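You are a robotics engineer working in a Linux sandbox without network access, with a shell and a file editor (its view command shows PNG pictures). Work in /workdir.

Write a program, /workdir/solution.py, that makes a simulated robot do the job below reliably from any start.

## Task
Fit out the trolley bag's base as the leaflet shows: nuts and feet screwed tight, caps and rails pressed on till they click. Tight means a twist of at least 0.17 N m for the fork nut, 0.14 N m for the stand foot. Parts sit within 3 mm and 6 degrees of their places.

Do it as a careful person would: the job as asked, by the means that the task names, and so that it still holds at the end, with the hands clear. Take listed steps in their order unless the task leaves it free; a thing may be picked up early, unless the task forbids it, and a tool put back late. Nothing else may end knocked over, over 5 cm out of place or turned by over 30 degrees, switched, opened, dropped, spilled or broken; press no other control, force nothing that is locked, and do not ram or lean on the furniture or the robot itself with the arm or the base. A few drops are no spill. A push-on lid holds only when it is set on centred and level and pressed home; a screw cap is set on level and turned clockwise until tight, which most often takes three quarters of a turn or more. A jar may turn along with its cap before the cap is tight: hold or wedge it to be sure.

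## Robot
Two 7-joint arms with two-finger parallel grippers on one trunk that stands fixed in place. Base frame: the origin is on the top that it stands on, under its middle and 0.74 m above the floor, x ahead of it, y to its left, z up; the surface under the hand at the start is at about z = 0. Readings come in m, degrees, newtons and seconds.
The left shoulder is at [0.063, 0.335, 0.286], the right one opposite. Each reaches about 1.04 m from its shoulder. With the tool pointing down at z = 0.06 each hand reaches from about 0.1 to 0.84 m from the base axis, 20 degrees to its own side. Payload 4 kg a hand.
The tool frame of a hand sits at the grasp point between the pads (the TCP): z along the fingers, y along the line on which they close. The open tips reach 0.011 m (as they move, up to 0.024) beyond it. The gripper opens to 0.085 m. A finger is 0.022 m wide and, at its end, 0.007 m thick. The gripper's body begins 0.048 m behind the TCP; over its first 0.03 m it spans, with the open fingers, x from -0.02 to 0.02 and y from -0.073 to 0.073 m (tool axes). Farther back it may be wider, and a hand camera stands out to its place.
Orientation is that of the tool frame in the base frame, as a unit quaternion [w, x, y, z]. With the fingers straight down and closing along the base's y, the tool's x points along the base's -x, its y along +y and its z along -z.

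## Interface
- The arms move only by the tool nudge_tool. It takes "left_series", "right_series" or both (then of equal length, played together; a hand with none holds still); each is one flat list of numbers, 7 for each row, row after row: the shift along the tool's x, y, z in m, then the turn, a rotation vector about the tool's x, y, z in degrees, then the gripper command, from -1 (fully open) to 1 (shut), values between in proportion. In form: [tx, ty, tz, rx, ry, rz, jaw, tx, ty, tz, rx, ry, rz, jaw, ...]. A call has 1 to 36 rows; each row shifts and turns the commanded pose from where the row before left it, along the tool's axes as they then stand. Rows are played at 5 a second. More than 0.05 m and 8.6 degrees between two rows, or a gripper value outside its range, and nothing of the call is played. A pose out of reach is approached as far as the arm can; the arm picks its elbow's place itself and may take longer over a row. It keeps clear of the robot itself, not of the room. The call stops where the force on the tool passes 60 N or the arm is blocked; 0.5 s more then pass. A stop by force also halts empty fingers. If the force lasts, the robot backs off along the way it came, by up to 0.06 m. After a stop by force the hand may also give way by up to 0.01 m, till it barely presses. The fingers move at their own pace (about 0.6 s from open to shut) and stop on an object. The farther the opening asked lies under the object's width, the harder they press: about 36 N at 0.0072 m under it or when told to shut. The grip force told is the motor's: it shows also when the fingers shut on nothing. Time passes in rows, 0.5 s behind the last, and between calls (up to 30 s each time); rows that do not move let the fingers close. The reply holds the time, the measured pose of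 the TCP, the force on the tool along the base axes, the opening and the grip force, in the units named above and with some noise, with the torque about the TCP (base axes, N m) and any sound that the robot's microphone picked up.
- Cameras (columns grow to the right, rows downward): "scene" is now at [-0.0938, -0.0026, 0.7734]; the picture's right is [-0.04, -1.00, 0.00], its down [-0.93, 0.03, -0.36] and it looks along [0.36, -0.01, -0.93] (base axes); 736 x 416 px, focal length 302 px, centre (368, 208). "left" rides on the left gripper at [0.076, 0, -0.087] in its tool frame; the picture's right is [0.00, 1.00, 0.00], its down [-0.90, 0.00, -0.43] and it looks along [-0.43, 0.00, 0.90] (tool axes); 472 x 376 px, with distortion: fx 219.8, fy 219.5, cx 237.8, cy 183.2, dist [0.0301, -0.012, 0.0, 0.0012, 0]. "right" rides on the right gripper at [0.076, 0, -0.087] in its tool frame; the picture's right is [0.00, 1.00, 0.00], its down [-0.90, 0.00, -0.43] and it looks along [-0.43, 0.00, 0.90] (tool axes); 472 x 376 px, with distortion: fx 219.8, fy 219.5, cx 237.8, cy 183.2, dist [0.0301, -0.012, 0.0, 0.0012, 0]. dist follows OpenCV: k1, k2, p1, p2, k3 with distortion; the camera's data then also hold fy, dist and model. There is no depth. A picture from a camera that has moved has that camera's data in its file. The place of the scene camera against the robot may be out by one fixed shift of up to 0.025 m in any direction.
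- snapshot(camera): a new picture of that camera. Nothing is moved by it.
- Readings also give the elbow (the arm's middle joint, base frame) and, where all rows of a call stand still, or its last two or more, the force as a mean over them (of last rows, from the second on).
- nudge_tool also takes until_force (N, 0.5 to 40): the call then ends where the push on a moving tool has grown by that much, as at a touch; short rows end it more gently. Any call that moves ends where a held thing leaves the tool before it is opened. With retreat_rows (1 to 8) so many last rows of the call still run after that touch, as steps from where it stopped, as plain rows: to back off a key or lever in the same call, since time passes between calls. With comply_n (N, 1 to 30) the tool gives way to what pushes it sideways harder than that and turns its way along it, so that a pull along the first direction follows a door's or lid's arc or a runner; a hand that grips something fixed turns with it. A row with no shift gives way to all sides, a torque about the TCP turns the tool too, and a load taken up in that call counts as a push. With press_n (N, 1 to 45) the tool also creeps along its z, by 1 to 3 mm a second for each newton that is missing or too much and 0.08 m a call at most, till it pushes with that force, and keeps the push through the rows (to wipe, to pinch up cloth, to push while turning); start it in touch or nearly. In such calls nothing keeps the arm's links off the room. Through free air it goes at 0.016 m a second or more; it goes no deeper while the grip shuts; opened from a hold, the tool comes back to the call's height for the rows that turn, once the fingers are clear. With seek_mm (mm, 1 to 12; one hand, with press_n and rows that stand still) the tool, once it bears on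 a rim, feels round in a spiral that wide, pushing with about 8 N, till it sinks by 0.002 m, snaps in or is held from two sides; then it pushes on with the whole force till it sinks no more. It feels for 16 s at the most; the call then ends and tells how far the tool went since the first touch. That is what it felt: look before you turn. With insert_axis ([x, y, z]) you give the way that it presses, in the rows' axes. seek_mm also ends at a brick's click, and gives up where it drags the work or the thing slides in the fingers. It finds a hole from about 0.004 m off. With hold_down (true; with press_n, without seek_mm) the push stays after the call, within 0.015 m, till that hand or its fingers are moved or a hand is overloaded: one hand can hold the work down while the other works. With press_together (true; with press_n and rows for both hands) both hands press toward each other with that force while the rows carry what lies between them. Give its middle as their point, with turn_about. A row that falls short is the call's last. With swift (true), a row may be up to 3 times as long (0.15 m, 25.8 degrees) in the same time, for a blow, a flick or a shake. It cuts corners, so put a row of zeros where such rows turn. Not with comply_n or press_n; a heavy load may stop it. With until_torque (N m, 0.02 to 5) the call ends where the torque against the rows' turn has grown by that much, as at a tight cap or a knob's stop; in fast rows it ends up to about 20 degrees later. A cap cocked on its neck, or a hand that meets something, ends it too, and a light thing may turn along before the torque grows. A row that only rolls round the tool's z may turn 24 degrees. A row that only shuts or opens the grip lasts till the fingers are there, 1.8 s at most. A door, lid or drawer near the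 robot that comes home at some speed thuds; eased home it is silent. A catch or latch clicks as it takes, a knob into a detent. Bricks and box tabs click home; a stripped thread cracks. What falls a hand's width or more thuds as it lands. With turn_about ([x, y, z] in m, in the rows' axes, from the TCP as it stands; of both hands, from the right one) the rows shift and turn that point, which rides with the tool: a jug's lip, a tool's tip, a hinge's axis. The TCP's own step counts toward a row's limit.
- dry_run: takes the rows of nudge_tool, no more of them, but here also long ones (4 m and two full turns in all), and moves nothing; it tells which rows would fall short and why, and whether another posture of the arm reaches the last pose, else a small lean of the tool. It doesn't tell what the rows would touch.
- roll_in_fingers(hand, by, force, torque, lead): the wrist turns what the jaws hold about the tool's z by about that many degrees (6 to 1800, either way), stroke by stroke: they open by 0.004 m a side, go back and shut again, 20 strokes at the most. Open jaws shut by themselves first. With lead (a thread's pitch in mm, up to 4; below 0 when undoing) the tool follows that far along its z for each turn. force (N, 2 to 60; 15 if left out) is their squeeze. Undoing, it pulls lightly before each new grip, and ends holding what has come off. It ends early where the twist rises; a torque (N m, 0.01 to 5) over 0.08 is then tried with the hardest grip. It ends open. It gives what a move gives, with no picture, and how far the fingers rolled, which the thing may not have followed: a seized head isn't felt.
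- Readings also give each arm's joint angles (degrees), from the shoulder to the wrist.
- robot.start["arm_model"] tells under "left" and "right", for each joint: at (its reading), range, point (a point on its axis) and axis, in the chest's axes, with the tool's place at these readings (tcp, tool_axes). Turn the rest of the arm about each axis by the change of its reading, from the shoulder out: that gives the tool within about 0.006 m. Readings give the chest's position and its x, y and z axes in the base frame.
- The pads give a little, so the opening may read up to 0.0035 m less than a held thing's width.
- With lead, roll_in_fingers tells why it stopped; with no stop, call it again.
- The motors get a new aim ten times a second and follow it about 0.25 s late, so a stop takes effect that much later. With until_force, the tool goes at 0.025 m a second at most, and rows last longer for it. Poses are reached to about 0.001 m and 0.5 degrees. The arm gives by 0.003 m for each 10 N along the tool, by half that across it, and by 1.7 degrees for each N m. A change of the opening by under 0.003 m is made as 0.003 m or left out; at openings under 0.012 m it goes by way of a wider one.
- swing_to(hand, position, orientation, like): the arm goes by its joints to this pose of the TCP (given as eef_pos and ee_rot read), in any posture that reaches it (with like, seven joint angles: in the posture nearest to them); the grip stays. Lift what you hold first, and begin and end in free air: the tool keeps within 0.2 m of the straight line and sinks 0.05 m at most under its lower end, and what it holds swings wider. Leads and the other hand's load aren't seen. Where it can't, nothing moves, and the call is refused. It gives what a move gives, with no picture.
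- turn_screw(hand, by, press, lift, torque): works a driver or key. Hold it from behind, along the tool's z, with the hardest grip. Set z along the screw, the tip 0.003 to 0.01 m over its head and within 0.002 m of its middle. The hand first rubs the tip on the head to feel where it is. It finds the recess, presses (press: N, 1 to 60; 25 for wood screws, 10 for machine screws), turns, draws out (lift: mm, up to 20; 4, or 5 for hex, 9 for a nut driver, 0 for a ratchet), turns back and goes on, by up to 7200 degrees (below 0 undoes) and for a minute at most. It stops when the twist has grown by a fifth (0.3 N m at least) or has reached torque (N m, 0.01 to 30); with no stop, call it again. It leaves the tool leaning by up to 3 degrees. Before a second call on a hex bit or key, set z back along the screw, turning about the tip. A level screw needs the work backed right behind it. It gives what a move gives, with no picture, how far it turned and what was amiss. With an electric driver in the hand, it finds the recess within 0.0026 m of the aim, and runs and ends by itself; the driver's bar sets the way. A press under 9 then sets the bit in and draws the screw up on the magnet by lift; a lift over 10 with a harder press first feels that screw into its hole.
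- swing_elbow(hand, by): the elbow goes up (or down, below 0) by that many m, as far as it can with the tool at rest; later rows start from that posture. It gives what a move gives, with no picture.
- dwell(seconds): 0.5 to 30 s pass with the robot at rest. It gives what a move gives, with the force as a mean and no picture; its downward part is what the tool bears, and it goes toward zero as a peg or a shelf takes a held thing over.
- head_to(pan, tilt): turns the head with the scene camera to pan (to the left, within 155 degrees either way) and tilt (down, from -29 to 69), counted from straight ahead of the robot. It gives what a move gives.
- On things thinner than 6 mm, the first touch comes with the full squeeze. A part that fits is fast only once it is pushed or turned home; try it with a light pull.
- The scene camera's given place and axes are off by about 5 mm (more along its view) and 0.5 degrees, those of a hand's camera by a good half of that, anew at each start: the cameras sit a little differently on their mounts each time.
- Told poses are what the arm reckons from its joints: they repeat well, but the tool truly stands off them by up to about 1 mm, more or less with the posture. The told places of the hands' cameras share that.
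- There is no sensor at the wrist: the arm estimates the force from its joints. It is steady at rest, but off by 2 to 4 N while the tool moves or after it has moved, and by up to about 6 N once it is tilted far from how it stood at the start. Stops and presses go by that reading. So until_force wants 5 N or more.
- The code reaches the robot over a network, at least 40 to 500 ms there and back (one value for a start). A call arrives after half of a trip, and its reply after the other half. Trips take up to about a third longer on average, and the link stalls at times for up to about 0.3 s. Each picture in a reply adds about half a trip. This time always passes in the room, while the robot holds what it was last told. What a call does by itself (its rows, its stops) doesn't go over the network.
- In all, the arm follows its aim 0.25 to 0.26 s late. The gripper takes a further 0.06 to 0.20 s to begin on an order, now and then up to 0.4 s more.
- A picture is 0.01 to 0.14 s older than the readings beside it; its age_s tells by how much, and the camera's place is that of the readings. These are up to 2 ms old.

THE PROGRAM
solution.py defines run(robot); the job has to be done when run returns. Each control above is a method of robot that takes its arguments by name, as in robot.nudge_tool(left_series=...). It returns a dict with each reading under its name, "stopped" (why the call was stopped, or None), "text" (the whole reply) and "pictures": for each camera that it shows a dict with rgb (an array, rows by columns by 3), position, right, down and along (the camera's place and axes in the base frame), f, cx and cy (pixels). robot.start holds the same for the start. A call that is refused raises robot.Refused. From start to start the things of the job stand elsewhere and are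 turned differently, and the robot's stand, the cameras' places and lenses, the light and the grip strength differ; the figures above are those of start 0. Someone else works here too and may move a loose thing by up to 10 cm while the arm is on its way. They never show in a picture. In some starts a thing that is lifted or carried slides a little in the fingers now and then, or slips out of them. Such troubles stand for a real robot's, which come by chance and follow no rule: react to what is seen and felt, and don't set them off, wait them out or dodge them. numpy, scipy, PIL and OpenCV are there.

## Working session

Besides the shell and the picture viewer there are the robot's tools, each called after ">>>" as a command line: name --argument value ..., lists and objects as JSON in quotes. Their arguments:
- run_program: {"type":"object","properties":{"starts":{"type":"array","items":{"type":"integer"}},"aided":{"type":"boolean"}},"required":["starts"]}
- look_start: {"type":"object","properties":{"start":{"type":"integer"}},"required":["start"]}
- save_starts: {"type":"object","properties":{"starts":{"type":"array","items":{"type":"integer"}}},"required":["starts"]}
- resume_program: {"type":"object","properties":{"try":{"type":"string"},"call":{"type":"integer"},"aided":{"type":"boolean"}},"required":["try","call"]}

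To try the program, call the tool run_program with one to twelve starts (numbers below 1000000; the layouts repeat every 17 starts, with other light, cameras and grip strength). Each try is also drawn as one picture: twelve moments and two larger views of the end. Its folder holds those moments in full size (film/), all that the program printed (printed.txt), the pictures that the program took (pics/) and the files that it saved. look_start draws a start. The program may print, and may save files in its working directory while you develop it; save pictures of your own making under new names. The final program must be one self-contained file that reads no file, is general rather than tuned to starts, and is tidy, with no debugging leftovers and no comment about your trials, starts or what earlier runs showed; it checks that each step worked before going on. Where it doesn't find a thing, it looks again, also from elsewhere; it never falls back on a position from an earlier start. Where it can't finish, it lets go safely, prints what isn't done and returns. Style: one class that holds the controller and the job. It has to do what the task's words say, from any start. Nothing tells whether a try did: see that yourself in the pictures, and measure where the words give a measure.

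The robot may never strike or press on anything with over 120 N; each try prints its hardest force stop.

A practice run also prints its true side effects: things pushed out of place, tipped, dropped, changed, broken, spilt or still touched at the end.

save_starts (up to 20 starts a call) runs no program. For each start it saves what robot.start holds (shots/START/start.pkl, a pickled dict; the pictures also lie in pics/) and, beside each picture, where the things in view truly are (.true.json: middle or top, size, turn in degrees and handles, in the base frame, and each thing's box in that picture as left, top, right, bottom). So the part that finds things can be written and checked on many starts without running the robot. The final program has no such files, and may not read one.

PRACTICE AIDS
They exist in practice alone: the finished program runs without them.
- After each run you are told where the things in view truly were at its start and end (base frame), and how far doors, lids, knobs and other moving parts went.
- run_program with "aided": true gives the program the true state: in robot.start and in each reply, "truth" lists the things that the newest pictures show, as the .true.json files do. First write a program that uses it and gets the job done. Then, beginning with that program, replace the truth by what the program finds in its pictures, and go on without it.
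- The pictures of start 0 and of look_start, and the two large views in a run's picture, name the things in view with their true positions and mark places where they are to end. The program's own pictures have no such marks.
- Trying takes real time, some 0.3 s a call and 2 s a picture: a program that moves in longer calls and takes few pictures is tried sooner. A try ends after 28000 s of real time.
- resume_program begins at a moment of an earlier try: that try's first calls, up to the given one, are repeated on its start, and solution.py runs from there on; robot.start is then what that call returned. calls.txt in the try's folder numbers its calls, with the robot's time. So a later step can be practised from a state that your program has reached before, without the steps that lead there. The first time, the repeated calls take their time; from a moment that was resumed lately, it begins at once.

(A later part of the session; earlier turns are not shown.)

View /workdir/v/a.png

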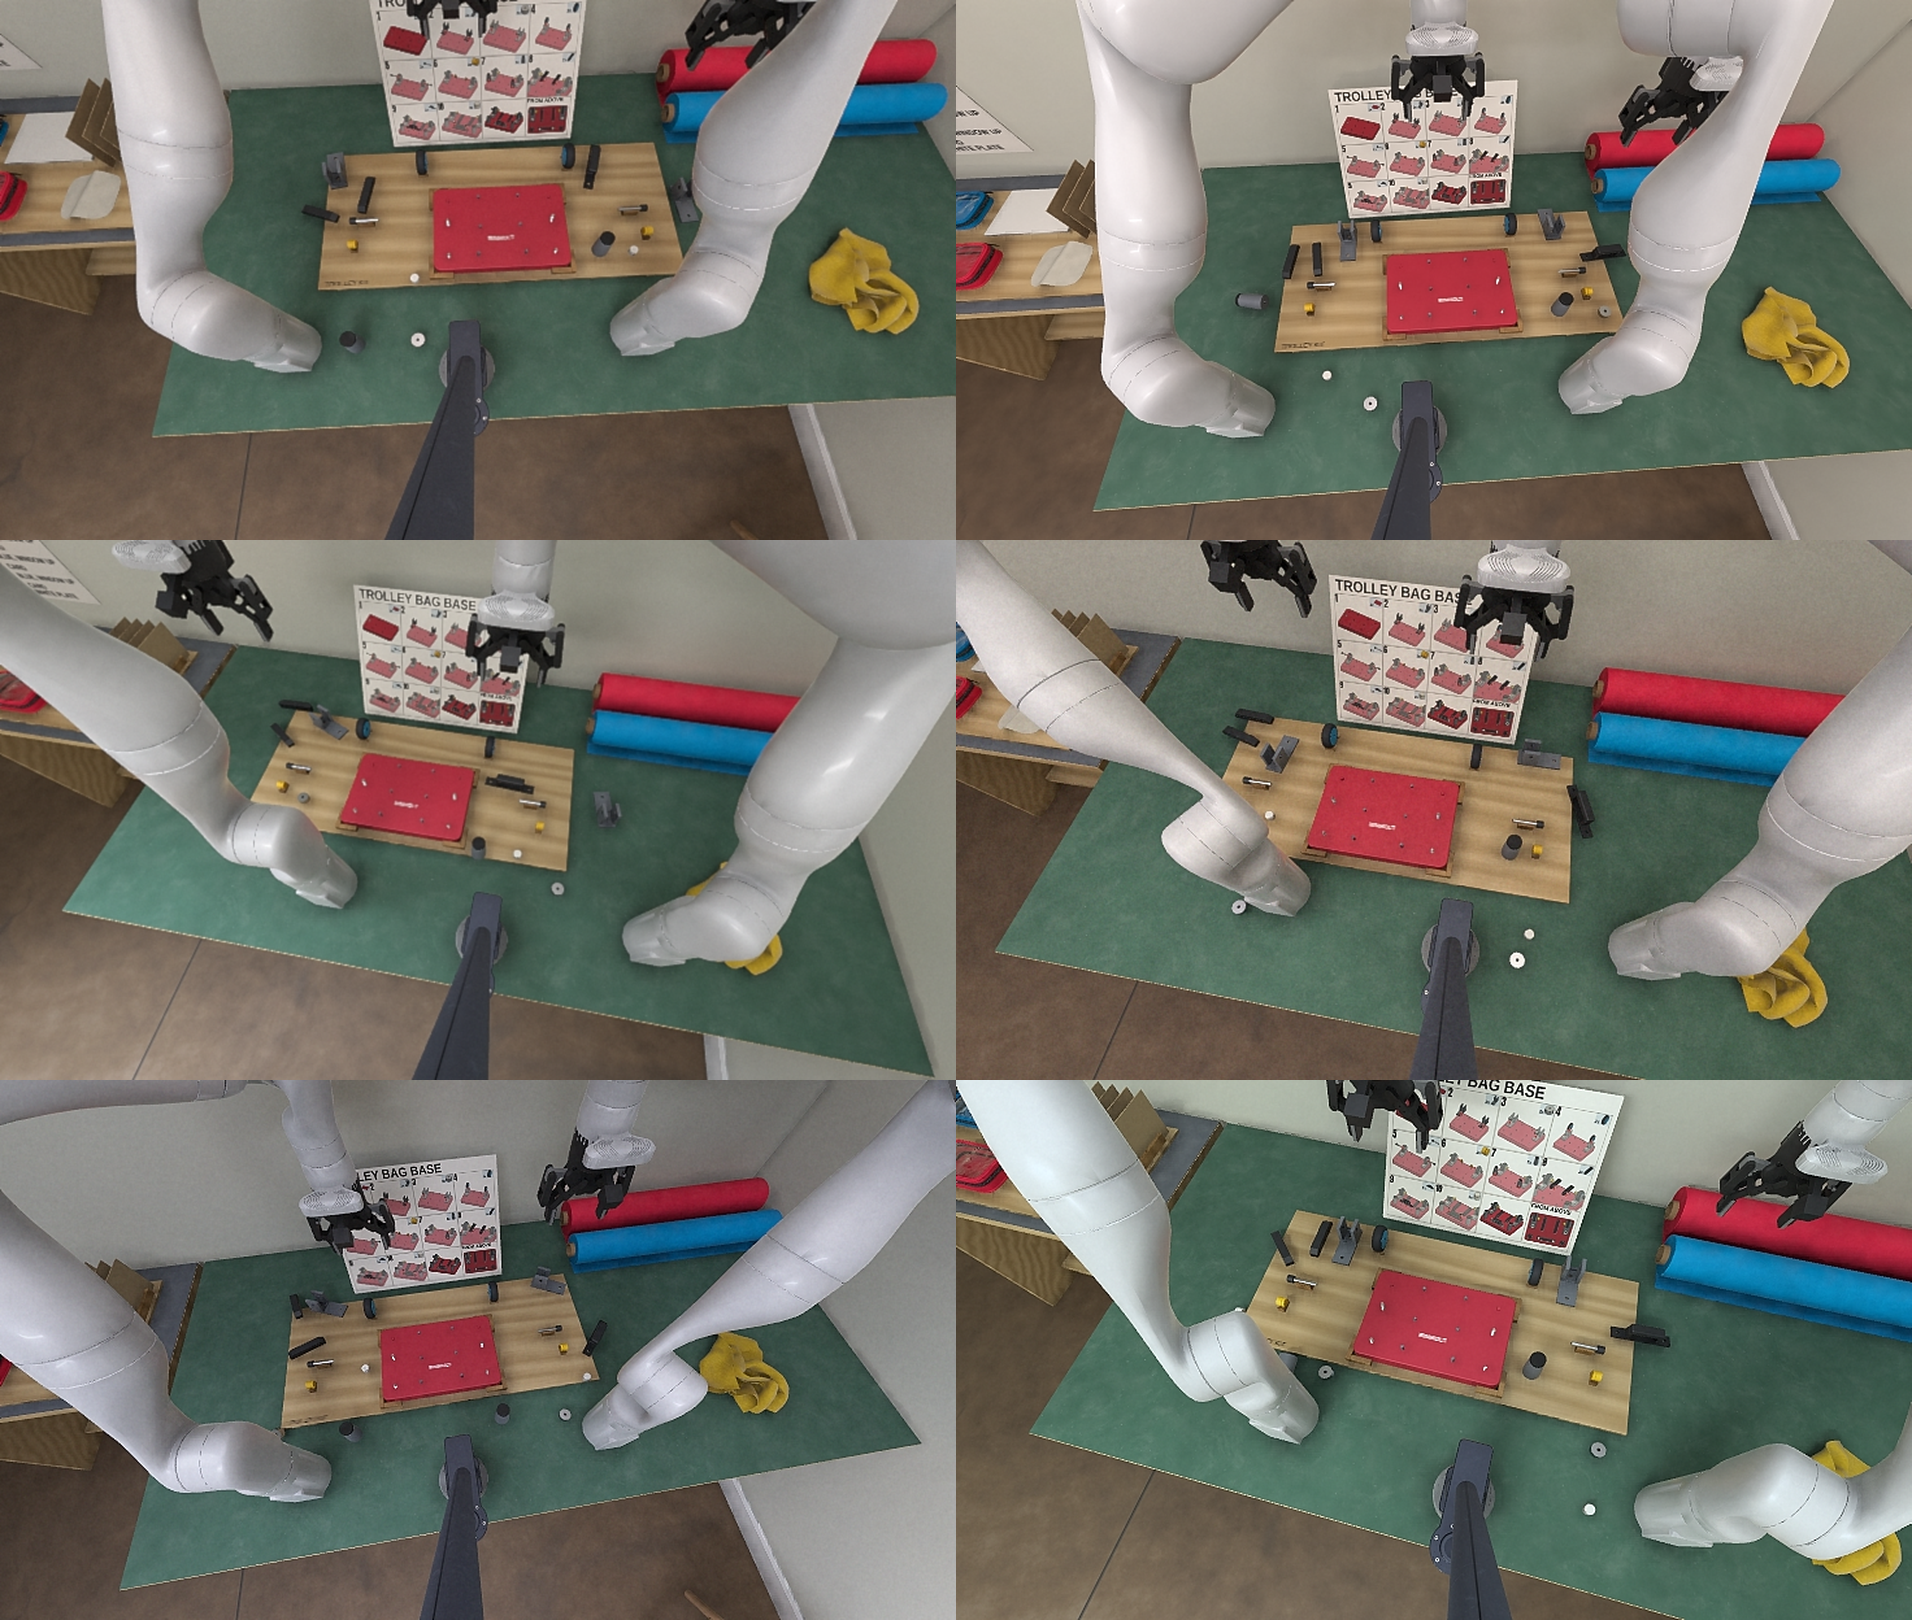

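```bash
cd /workdir; mkdir -p dev; cat > dev/base.py <<'E'
import math, time, json, pickle
import numpy as np, cv2
from scipy.spatial.transform import Rotation as Rot

def unit(v):
    v=np.asarray(v,float); return v/np.linalg.norm(v)
def quat_to_R(q): return Rot.from_quat([q[1],q[2],q[3],q[0]]).as_matrix()
def R_to_quat(R):
    x,y,z,w=Rot.from_matrix(R).as_quat(); return [float(w),float(x),float(y),float(z)]
def rz(d): return Rot.from_euler('z',d,degrees=True).as_matrix()
def ry(d): return Rot.from_euler('y',d,degrees=True).as_matrix()
def rx(d): return Rot.from_euler('x',d,degrees=True).as_matrix()
DOWN=np.diag([-1.,1,-1])
def down(yaw=0,pitch=0): return rz(yaw)@DOWN@ry(pitch)
CAM=np.array([0.076,0,-0.087])
CAMR=np.array([[0,1,0],[-0.903,0,-0.43],[-0.43,0,0.903]]).T

class Dev:
    def __init__(s,robot):
        s.r=robot; s.last=robot.start; s.jaw={'left':-1,'right':-1}; s.n=0
    def pose(s,h):
        return np.array(s.last[h+'_eef_pos']),quat_to_R(s.last[h+'_ee_rot'])
    def rows(s,h,p,R,jaw,step=0.04,ang=8.0,start=None):
        p0,R0=start or s.pose(h)
        rv=Rot.from_matrix(R0.T@R).as_rotvec()
        n=max(1,int(math.ceil(max(np.linalg.norm(p-p0)/step,np.degrees(np.linalg.norm(rv))/ang))))
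        out=[];Rk=R0
        for k in range(n):
            out.append(list(Rk.T@(p-p0)/n)+list(np.degrees(rv)/n)+[jaw])
            Rk=Rk@Rot.from_rotvec(rv/n).as_matrix()
        return out
    def play(s,h,rows,**k):
        for i in range(0,len(rows),36):
            s.last=s.r.nudge_tool(**{h+'_series':[float(x) for r in rows[i:i+36] for x in r]},**k)
            if s.last['stopped']: print('STOP',s.last['stopped']); break
        return s.last
    def go(s,h,p,R=None,jaw=None,step=0.04,**k):
        if jaw is not None: s.jaw[h]=jaw
        if R is None: R=s.pose(h)[1]
        p=np.array(p,float)
        s.play(h,s.rows(h,p,R,s.jaw[h],step),**k)
        q,Q=s.pose(h)
        print('go',h,p.round(4),'err mm',((q-p)*1e3).round(1),'deg',np.degrees(Rot.from_matrix(R.T@Q).magnitude()).round(1),'J',s.last[h+'_joint angles'],'t',s.last['time_s'])
        return s.last
    def snap(s,c,name=None):
        r=s.r.snapshot(camera=c); p=r['pictures'][c]
        s.n+=1
        pickle.dump(p,open(f'snap_{name or s.n}.pkl','wb'))
        return p
E
cat > dev/cam.py <<'E'
import numpy as np, cv2, json
from PIL import Image
def load(png):
    p=json.load(open(png[:-4]+'.json')); p['rgb']=np.array(Image.open(png).convert('RGB')); return p
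def KD(p):
    return np.array([[p['f'],0,p['cx']],[0,p.get('fy',p['f']),p['cy']],[0,0,1.]]),np.array(p.get('dist',[0]*5),float)
def RC(p): return np.array([p['right'],p['down'],p['along']],float),np.array(p['position'],float)
def ray(p,uv):
    K,D=KD(p);R,c=RC(p)
    n=cv2.undistortPoints(np.array(uv,float).reshape(-1,1,2),K,D).reshape(-1,2)
    return c,np.c_[n,np.ones(len(n))]@R
def onz(p,uv,z):
    c,d=ray(p,uv); return c+d*((z-c[2])/d[:,2])[:,None]
def proj(p,X):
    K,D=KD(p);R,c=RC(p)
    q=(np.array(X,float).reshape(-1,3)-c)@R.T
    x=q[:,0]/q[:,2];y=q[:,1]/q[:,2];r2=x*x+y*y
    k=1+D[0]*r2+D[1]*r2*r2+D[4]*r2**3
    xd=x*k+2*D[2]*x*y+D[3]*(r2+2*x*x); yd=y*k+D[2]*(r2+2*y*y)+2*D[3]*x*y
    return np.c_[K[0,0]*xd+K[0,2],K[1,1]*yd+K[1,2]]
def tri(obs):
    A=np.zeros((3,3));b=np.zeros(3)
    for p,uv in obs:
        c,d=ray(p,uv);d=d[0]/np.linalg.norm(d[0]);M=np.eye(3)-np.outer(d,d);A+=M;b+=M@c
    return np.linalg.solve(A,b)
E
python3 -c "
import sys;sys.path.append('dev')
from cam import *
L=load('shots/0/pics/000_left.png');S=load('shots/0/pics/000_scene.png')
print(onz(L,[(74,117),(343,119)],0))
print(tri([(L,(74,117)),(S,(441,106))]),tri([(L,(343,119)),(S,(301,113))]))
print(tri([(L,(300,225)),(S,(329,44))]))
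S=load('shots/2/pics/000_scene.png')
print(onz(S,[((1351-956)/1.3,217/1.3),((1509-956)/1.3,209/1.3)],0))
for z in (0.25,0.28,0.3,0.32):print(onz(S,[((1328-956)/1.3,91/1.3),((1517-956)/1.3,80/1.3)],z))
"
```

```text
[[ 0.52466236 -0.27012211  0.        ]
 [ 0.5282172   0.16616459  0.        ]]
[ 0.51977675 -0.24794417  0.03053325] [ 0.53205752  0.17730342 -0.00449951]
[0.62332817 0.0721858  0.16456845]
[[ 0.54000908  0.1711187   0.        ]
 [ 0.53812021 -0.24647141  0.        ]]
[[ 0.7032477   0.18128667  0.25      ]
 [ 0.71390865 -0.25090702  0.25      ]]
[[ 0.65925887  0.17078938  0.28      ]
 [ 0.66932101 -0.23712831  0.28      ]]
[[ 0.62993299  0.16379119  0.3       ]
 [ 0.63959591 -0.2279425   0.3       ]]
[[ 0.60060711  0.156793    0.32      ]
 [ 0.60987082 -0.21875669  0.32      ]]
```

```bash
cd /workdir; cat > dev/e1.py <<'E'
def run(robot):
    d=Dev(robot)
    b=np.array([0.53,-0.04,0]); up=unit([0.15,0,0.27]); n=np.array([-up[2],0,up[0]])
    R=rz(0)@ry(-35)@DOWN
    print(R@CAMR)
    d.go('left',[0.45,0,0.28],R)
    for i,u in enumerate([0.26,0.18,0.11]):
        for j,y in enumerate([0.10,-0.10]):
            cam=b+up*u+n*0.155+[0,y,0]
            d.go('left',cam-R@CAM,R)
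            d.snap('left',f'leaf{i}{j}')
    d.go('left',[0.35,0,0.2],DOWN)
    for k,p in enumerate([[0.32,-0.08,0.14],[0.36,0.0,0.09],[0.27,0.0,0.09],[0.27,-0.15,0.09],[0.36,-0.15,0.09],[0.47,0.1,0.10],[0.45,0.27,0.10],[0.33,0.25,0.08],[0.25,0.2,0.08]]):
        d.go('left',p,DOWN); d.snap('left',f'p{k}')
E
cat > mk.sh <<'E'
#!/bin/sh
cat dev/base.py dev/$1.py > solution.py
E
chmod +x mk.sh; ./mk.sh e1
```

```text
(no output)
```

>>> run_program --starts '[0]' --aided true

```text
start 0: the program ran to its end; ended at 37 s after 32 calls; force stops 0; side effects: none; picture: runs/003_start0/film.png
truly, at the start (base frame, m): grab handle middle [0.442, -0.302, 0.026], turned 163.0 degrees; wheel fork middle [0.461, 0.282, 0.033], turned 100.0 degrees; trolley wheel middle [0.455, 0.085, 0.037], turned -29.0 degrees; axle pin middle [0.32, 0.208, 0.027], turned -180.0 degrees; wheel fork middle [0.341, -0.495, 0.024], turned -87.0 degrees; trolley wheel middle [0.455, -0.245, 0.037], turned -29.0 degrees; axle pin middle [0.321, -0.367, 0.027], turned 0.0 degrees; fork nut middle [0.061, 0.093, 0.008], turned 124.0 degrees; axle cap middle [0.267, 0.23, 0.026], turned 180.0 degrees; skid rail middle [0.392, 0.21, 0.018], turned 79.0 degrees; stand foot middle [0.06, 0.215, 0.031], turned -76.0 degrees; handle cap middle [0.187, 0.1, 0.016], turned 127.0 degrees; axle cap middle [0.267, -0.39, 0.026], turned 0.0 degrees; skid rail middle [0.349, 0.311, 0.016], turned -23.0 degrees; stand foot middle [0.235, -0.288, 0.04], turned -95.0 degrees; handle cap middle [0.227, -0.356, 0.016], turned -14.0 degrees
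truly, at the end (base frame, m): grab handle middle [0.442, -0.302, 0.026], turned 163.0 degrees; wheel fork middle [0.461, 0.282, 0.033], turned 100.0 degrees; trolley wheel middle [0.455, 0.085, 0.037], turned -29.0 degrees; axle pin middle [0.32, 0.208, 0.027], turned -180.0 degrees; wheel fork middle [0.341, -0.495, 0.024], turned -87.0 degrees; trolley wheel middle [0.455, -0.245, 0.037], turned -29.0 degrees; axle pin middle [0.321, -0.367, 0.027], turned 0.0 degrees; fork nut middle [0.061, 0.093, 0.008], turned 124.0 degrees; axle cap middle [0.267, 0.23, 0.026], turned 180.0 degrees; skid rail middle [0.392, 0.21, 0.018], turned 79.0 degrees; stand foot middle [0.06, 0.215, 0.031], turned -76.0 degrees; handle cap middle [0.187, 0.1, 0.016], turned 127.0 degrees; axle cap middle [0.267, -0.39, 0.026], turned 0.0 degrees; skid rail middle [0.349, 0.311, 0.016], turned -23.0 degrees; stand foot middle [0.235, -0.288, 0.04], turned -95.0 degrees; handle cap middle [0.227, -0.356, 0.016], turned -14.0 degrees
[[ 0.          0.49305643  0.8701749 ]
 [ 1.          0.          0.        ]
 [ 0.          0.8701749  -0.49305643]]
go left [0.45 0.   0.28] err mm [0.1 0.2 0.3] deg 0.2 J [56.9, 16.3, 0.0, 103.3, 40.6, 47.2, 98.4] t 1.7
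go left [0.6329 0.06   0.2749] err mm [-0.6 -1.2  0.5] deg 0.2 J [33.0, 27.4, -2.0, 87.3, 32.3, 39.9, 125.0] t 4.1
go left [ 0.6329 -0.14    0.2749] err mm [-0.1  0.2 -0.9] deg 0.1 J [49.3, 46.3, -1.3, 52.7, 31.5, 60.8, 119.3] t 6.1
go left [0.5941 0.06   0.2049] err mm [ 1.9 -0.3  0.3] deg 0.2 J [40.4, 28.7, 5.0, 99.9, 40.0, 28.2, 111.6] t 8.9
go left [ 0.5941 -0.14    0.2049] err mm [-0.4  1.9  1.2] deg 0.2 J [53.7, 45.2, 2.3, 67.6, 34.0, 49.8, 109.1] t 11.5
go left [0.5601 0.06   0.1438] err mm [ 0.  -1.1 -1.1] deg 0.1 J [51.5, 32.7, 16.7, 109.3, 48.2, 16.8, 96.4] t 14.3
go left [ 0.5601 -0.14    0.1438] err mm [-0.6 -1.1  0. ] deg 0.2 J [58.9, 47.1, 6.3, 76.8, 37.3, 41.2, 99.4] t 16.2
go left [0.35 0.   0.2 ] err mm [-0.1  1.3  0.2] deg 0.6 J [37.8, 24.4, -15.4, 97.4, 7.8, 58.8, 124.3] t 18.5
go left [ 0.32 -0.08  0.14] err mm [0.4 0.3 0.2] deg 0.4 J [47.5, 34.9, -15.3, 92.2, 10.4, 54.6, 113.7] t 20.5
go left [0.36 0.   0.09] err mm [-0.6  0.4  0.4] deg 0.5 J [38.1, 35.2, -13.7, 103.5, 11.2, 42.8, 122.0] t 22.0
go left [0.27 0.   0.09] err mm [-0.4 -0.1 -0.3] deg 0.4 J [47.4, 30.2, -14.1, 114.3, 12.4, 36.8, 110.5] t 23.5
go left [ 0.27 -0.15  0.09] err mm [ 0.7 -0.9  0. ] deg 0.7 J [58.9, 43.2, -12.3, 86.3, 10.4, 52.2, 105.3] t 25.2
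go left [ 0.36 -0.15  0.09] err mm [-0.9 -0.3  0.1] deg 0.5 J [50.8, 47.2, -13.3, 77.7, 11.8, 56.0, 113.8] t 27.4
go left [0.47 0.1  0.1 ] err mm [ 0.3 -0.6 -1. ] deg 0.3 J [19.6, 36.9, -14.5, 97.9, 11.8, 46.8, 140.4] t 30.4
go left [0.45 0.27 0.1 ] err mm [-0.3  1.  -0.7] deg 0.4 J [-3.2, 29.4, -15.8, 113.4, 12.2, 38.4, 159.8] t 32.4
go left [0.33 0.25 0.08] err mm [0.2 0.5 0.1] deg 0.3 J [3.5, 22.7, -15.9, 134.0, 14.5, 25.0, 148.4] t 34.7
go left [0.25 0.2  0.08] err mm [-0.7  0.1  0.4] deg 0.3 J [23.6, 18.4, -13.2, 142.9, 12.8, 19.8, 131.7] t 36.3
```

```bash
cd /workdir; ls runs/003_start0 runs/003_start0/pics | head -120 | tr '\n' ' '; cat runs/003_start0/calls.txt | cut -c1-150 | head; python3 -c "
import pickle
from PIL import Image
M=Image.new('RGB',(472*2*2,260*2*3))
for i in range(3):
  for j in range(2):
    p=pickle.load(open(f'runs/003_start0/snap_leaf{i}{j}.pkl','rb'))
    M.paste(Image.fromarray(p['rgb'][:260]).rotate(180).resize((944,520),Image.LANCZOS),(j*944,i*520))
M.save('v/a.png')"
```

```text
runs/003_start0: calls.txt film film.png pics printed.txt snap_leaf00.pkl snap_leaf01.pkl snap_leaf10.pkl snap_leaf11.pkl snap_leaf20.pkl snap_leaf21.pkl snap_p0.pkl snap_p1.pkl snap_p2.pkl snap_p3.pkl snap_p4.pkl snap_p5.pkl snap_p6.pkl snap_p7.pkl snap_p8.pkl solution.py  runs/003_start0/pics: 000_left.json 000_left.png 000_right.json 000_right.png 000_scene.json 000_scene.png 003_left.json 003_left.png 006_left.json 006_left.png 008_left.json 008_left.png 011_left.json 011_left.png 013_left.json 013_left.png 015_left.json 015_left.png 019_left.json 019_left.png 021_left.json 021_left.png 024_left.json 024_left.png 026_left.json 026_left.png 028_left.json 028_left.png 031_left.json 031_left.png 033_left.json 033_left.png 035_left.json 035_left.png 038_left.json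 038_left.png 1 1.7 s nudge_tool
2 4.1 s nudge_tool
3 4.2 s snapshot
4 6.1 s nudge_tool
5 6.2 s snapshot
6 8.9 s nudge_tool
7 9.0 s snapshot
8 11.5 s nudge_tool
9 11.6 s snapshot
10 14.3 s nudge_tool
```

View /workdir/v/a.png

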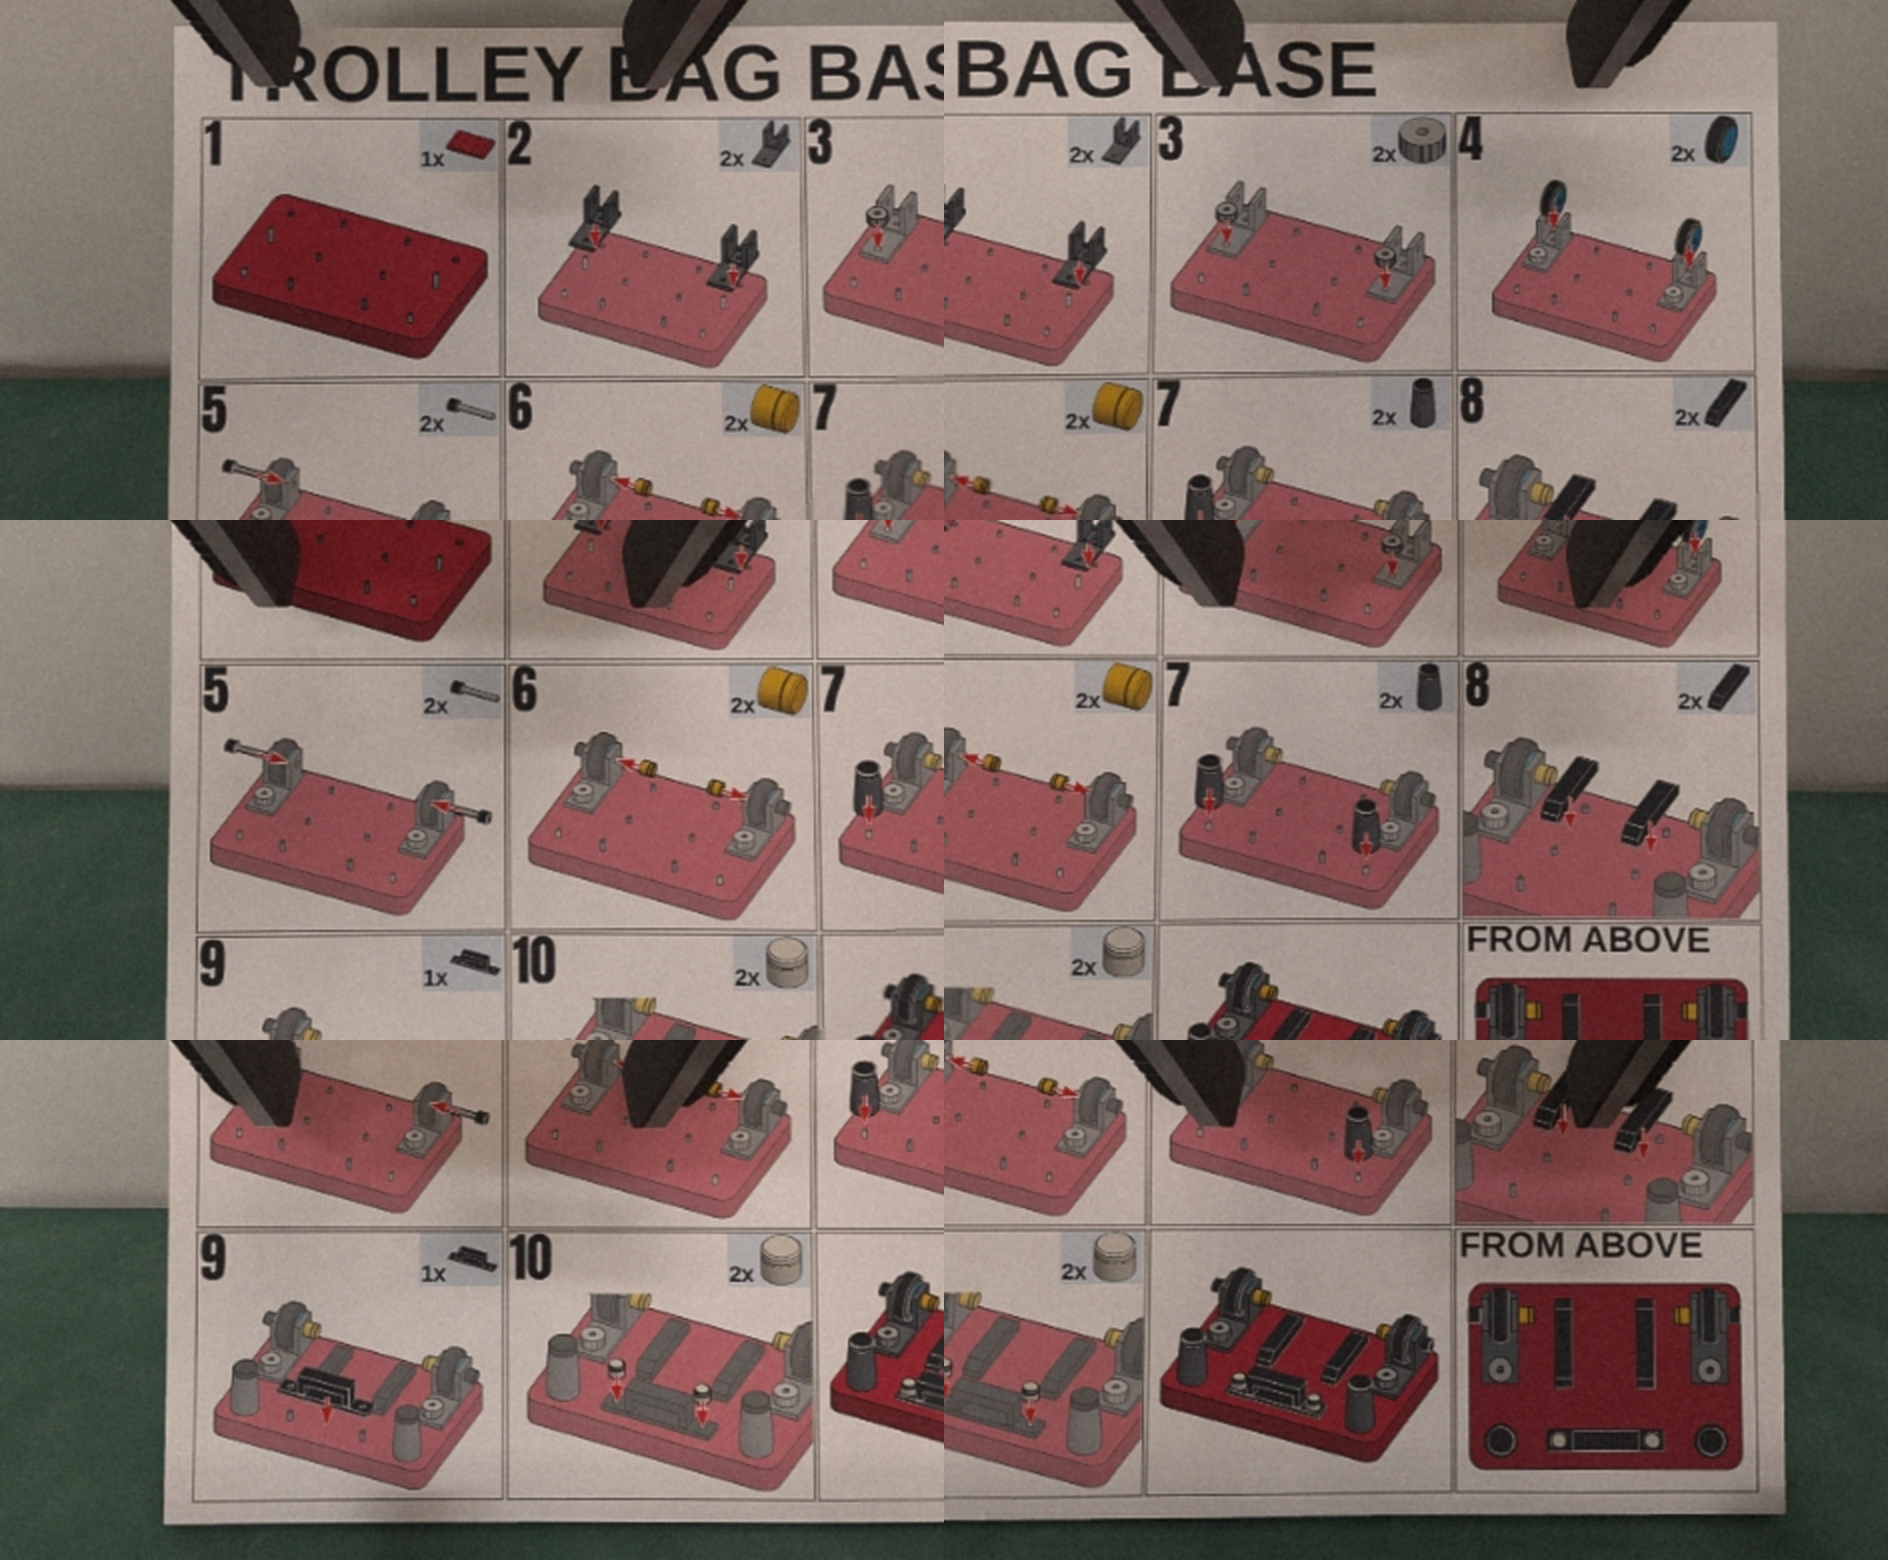

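```bash
cd /workdir; cat > ms.py <<'E'
import sys,pickle,numpy as np
from PIL import Image
# ms.py run cols scale rowsmax names...
run=sys.argv[1];cols=int(sys.argv[2]);sc=float(sys.argv[3]);H=int(sys.argv[4]);names=sys.argv[5:]
w,h=int(472*sc),int(H*sc)
M=Image.new('RGB',(w*cols,h*((len(names)+cols-1)//cols)))
for k,n in enumerate(names):
    p=pickle.load(open(f'runs/{run}/snap_{n}.pkl','rb'))
    a=(255*(p['rgb'][:H]/255.)**0.7).astype(np.uint8)
    M.paste(Image.fromarray(a).resize((w,h),Image.LANCZOS),((k%cols)*w,(k//cols)*h))
M.save('v/a.png')
E
python3 ms.py 003_start0 2 2 260 p0 p1 p2 p5 p6 p7; ls runs/003_start0/pics | tail -n +36 | tr '\n' ' '
```

```text
038_left.png 
```

View /workdir/v/a.png

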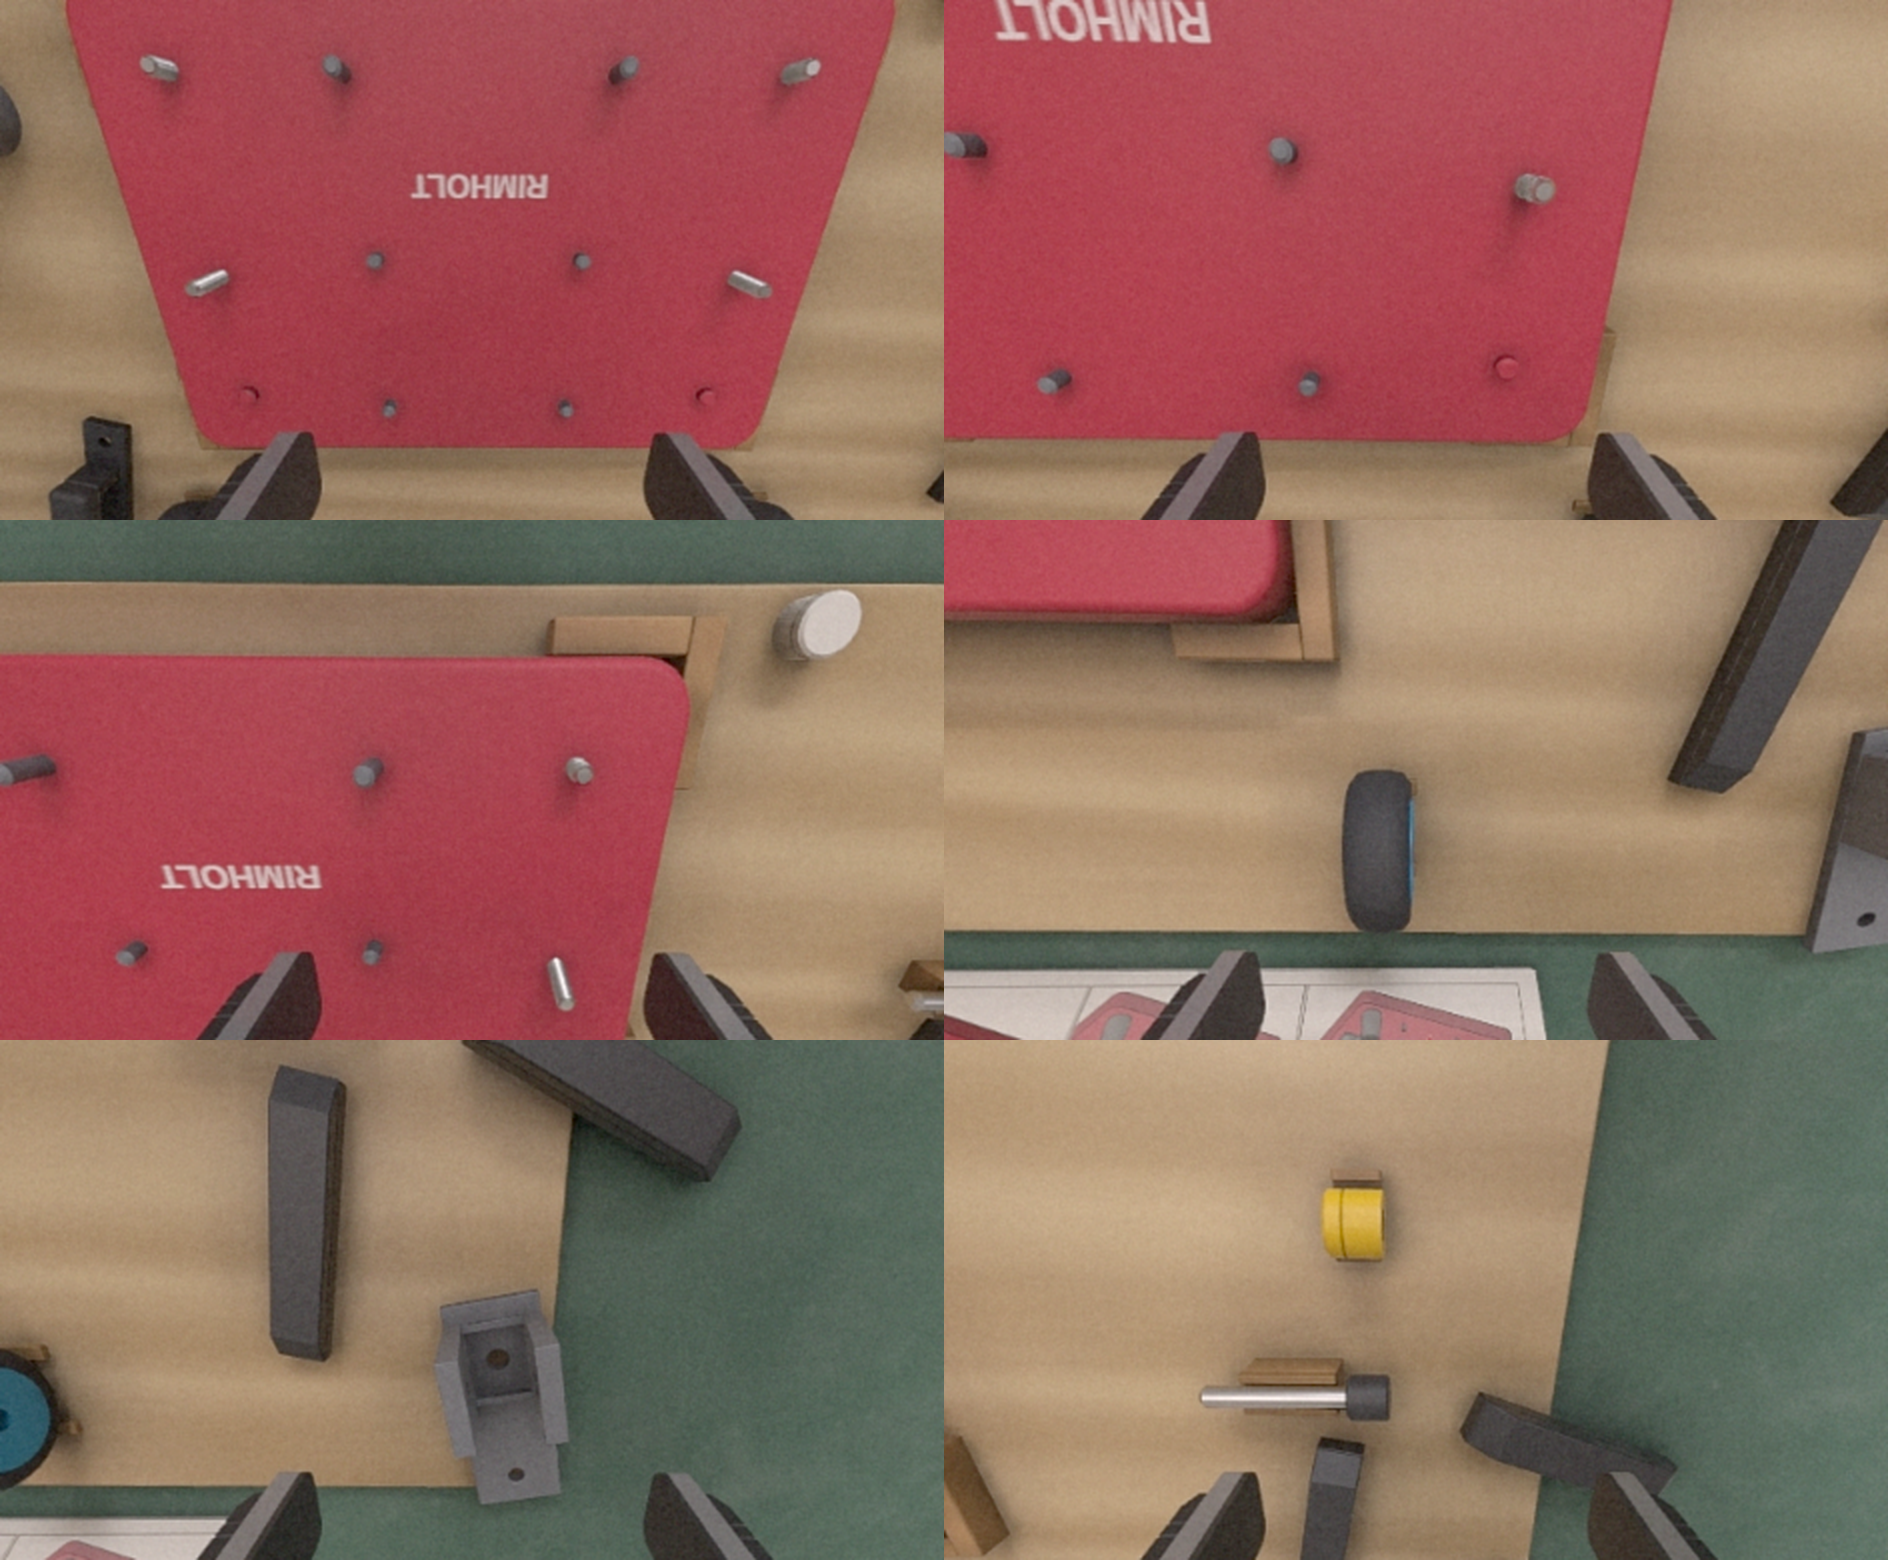

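View /workdir/runs/003_start0/film.png

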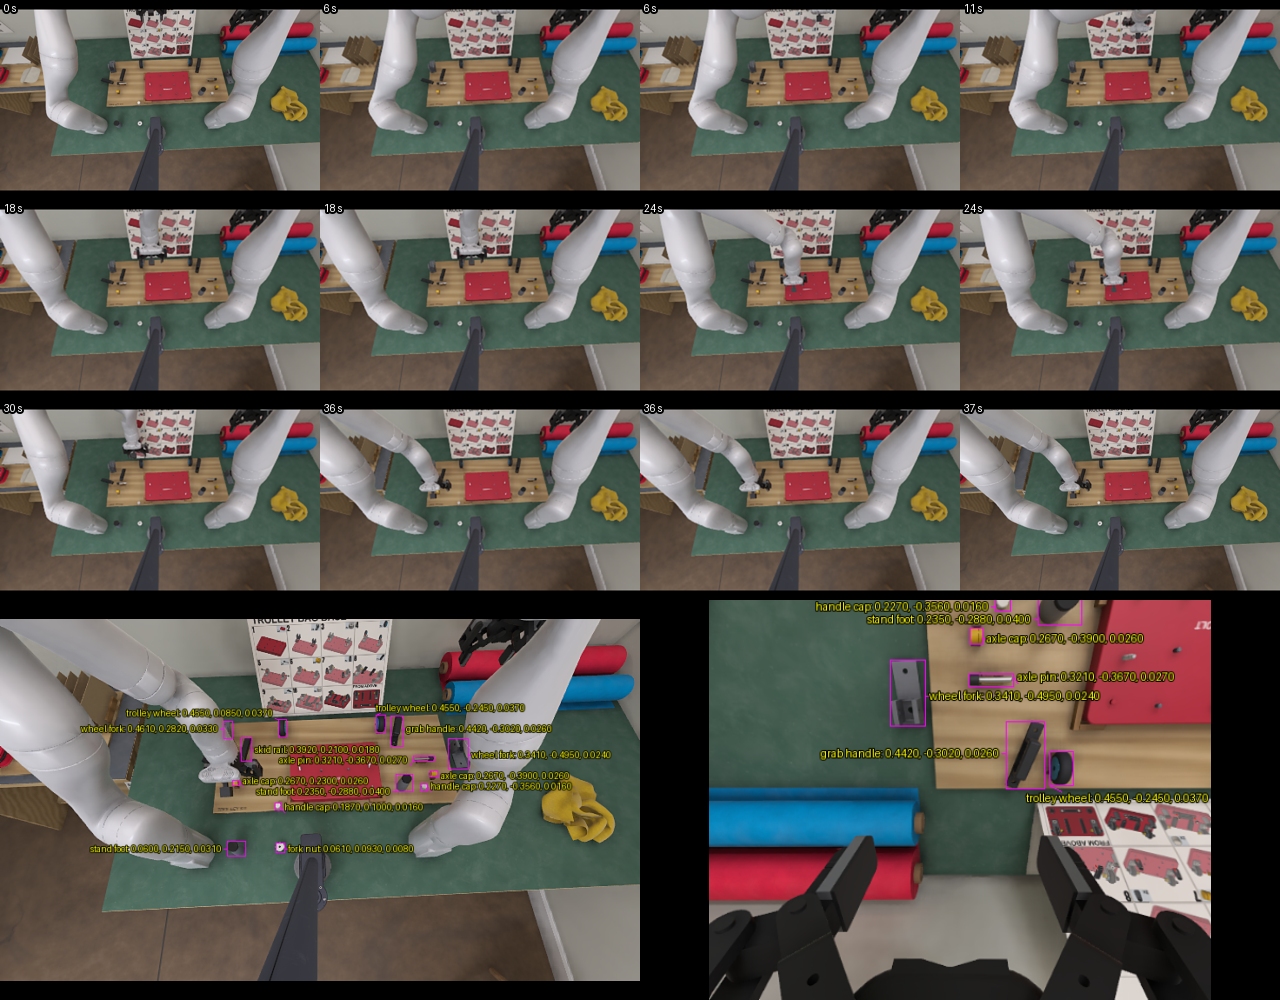

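```bash
cd /workdir; grep -o '{"name": "trolley pan[^}]*}' shots/*/pics/*.true.json | head -3; cat >> dev/base.py <<'E'
    def turn(s,h,p,yaw0,yaw1,pitch=0):
        """go to p while yawing from yaw0 to yaw1 the long way if needed"""
        p0,R0=s.pose(h); n=max(1,int(abs(yaw1-yaw0)//100)+1); rows=[]; cur=(p0,R0)
        for k in range(1,n+1):
            nxt=(p0+(np.array(p)-p0)*k/n, down(yaw0+(yaw1-yaw0)*k/n,pitch if k==n else 0))
            rows+=s.rows(h,nxt[0],nxt[1],s.jaw[h],start=cur); cur=nxt
        s.play(h,rows)
        return s.go(h,cur[0],cur[1]) if np.linalg.norm(s.pose(h)[0]-cur[0])>0.003 else s.last
    def view(s,target,dist,yaw,pitch,v=110):
        R=down(yaw,pitch); d=R@CAMR@unit([0,(v-183)/220,1])
        return np.array(target)-d*dist-R@CAM,R
E
cat > dev/e2.py <<'E'
def run(robot):
    d=Dev(robot)
    c=np.array([0.29,-0.08,0.05])
    yaw=0
    k=0
    for y,pi,dist in [(0,0,0.22),(0,-25,0.22),(60,15,0.22),(120,0,0.2),(180,15,0.2),(180,-20,0.22),(240,0,0.2),(270,15,0.17),(180,0,0.15)]:
        p,R=d.view(c,dist,y,pi)
        d.turn('left',p,yaw,y,pi); yaw=y
        print(d.last['left_joint angles'],d.last['left_eef_pos'],p)
        d.snap('left',f'cal{k}'); k+=1
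    print(d.last.keys()); print(d.last.get('truth'))
    T=np.array([0.461,0.282,0.03])
    d.turn('left',[0.35,0.2,0.2],180,90); yaw=90
    k=0
    for y,pi,dist in [(100,10,0.14),(100,-35,0.16),(55,-35,0.16),(10,-35,0.16),(10,5,0.14)]:
        p,R=d.view(T,dist,y,pi); p[2]=max(p[2],0.085)
        d.turn('left',p,yaw,y,pi); yaw=y
        print(d.last['left_joint angles'],d.last['left_eef_pos'],p)
        d.snap('left',f'fork{k}'); k+=1
    d.go('left',[0.35,0.2,0.2],down(10)); yaw=10
    for nm,T,vs in [('pin',[0.32,0.208,0.027],[(90,-30,0.13),(180,10,0.12),(270,-30,0.13)]),('hc',[0.187,0.1,0.016],[(270,-30,0.12),(180,0,0.12)]),('nut',[0.061,0.093,0.008],[(180,-30,0.13),(180,0,0.12)])]:
        for k,(y,pi,dist) in enumerate(vs):
            p,R=d.view(T,dist,y,pi); p[2]=max(p[2],0.075)
            d.turn('left',p+[0,0,0.05],yaw,y,pi); yaw=y
            d.go('left',p,R)
            d.snap('left',f'{nm}{k}')
    d.go('left',[0.3,0.2,0.25],down(180))
    yaw=0
    for nm,T,vs in [('han',[0.442,-0.302,0.026],[(-17,10,0.15),(-17,-30,0.16),(-107,-35,0.15),(-107,10,0.14)]),('foot',[0.235,-0.288,0.04],[(-180,-35,0.16),(-180,0,0.15)])]:
        for k,(y,pi,dist) in enumerate(vs):
            p,R=d.view(T,dist,y,pi); p[2]=max(p[2],0.095)
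            d.turn('right',p+[0,0,0.05],yaw,y,pi); yaw=y
            d.go('right',p,R)
            d.snap('right',f'{nm}{k}')
E
./mk.sh e2
```

```text
shots/3/pics/000_left.true.json:{"name": "trolley pan", "centre": [0.29, 0.22, 0.034], "size": [0.28, 0.19, 0.05], "yaw": -90.0, "tilt": 0, "foot_top_z": [0.009, 0.059], "box": [-7, -12, 167, 122]}
shots/3/pics/000_right.true.json:{"name": "trolley pan", "centre": [0.29, 0.22, 0.034], "size": [0.28, 0.19, 0.05], "yaw": -90.0, "tilt": 0, "foot_top_z": [0.009, 0.059], "box": [272, -6, 479, 130]}
shots/3/pics/000_scene.true.json:{"name": "trolley pan", "centre": [0.29, 0.22, 0.034], "size": [0.28, 0.19, 0.05], "yaw": -90.0, "tilt": 0, "foot_top_z": [0.009, 0.059], "box": [262, 165, 365, 233]}
```

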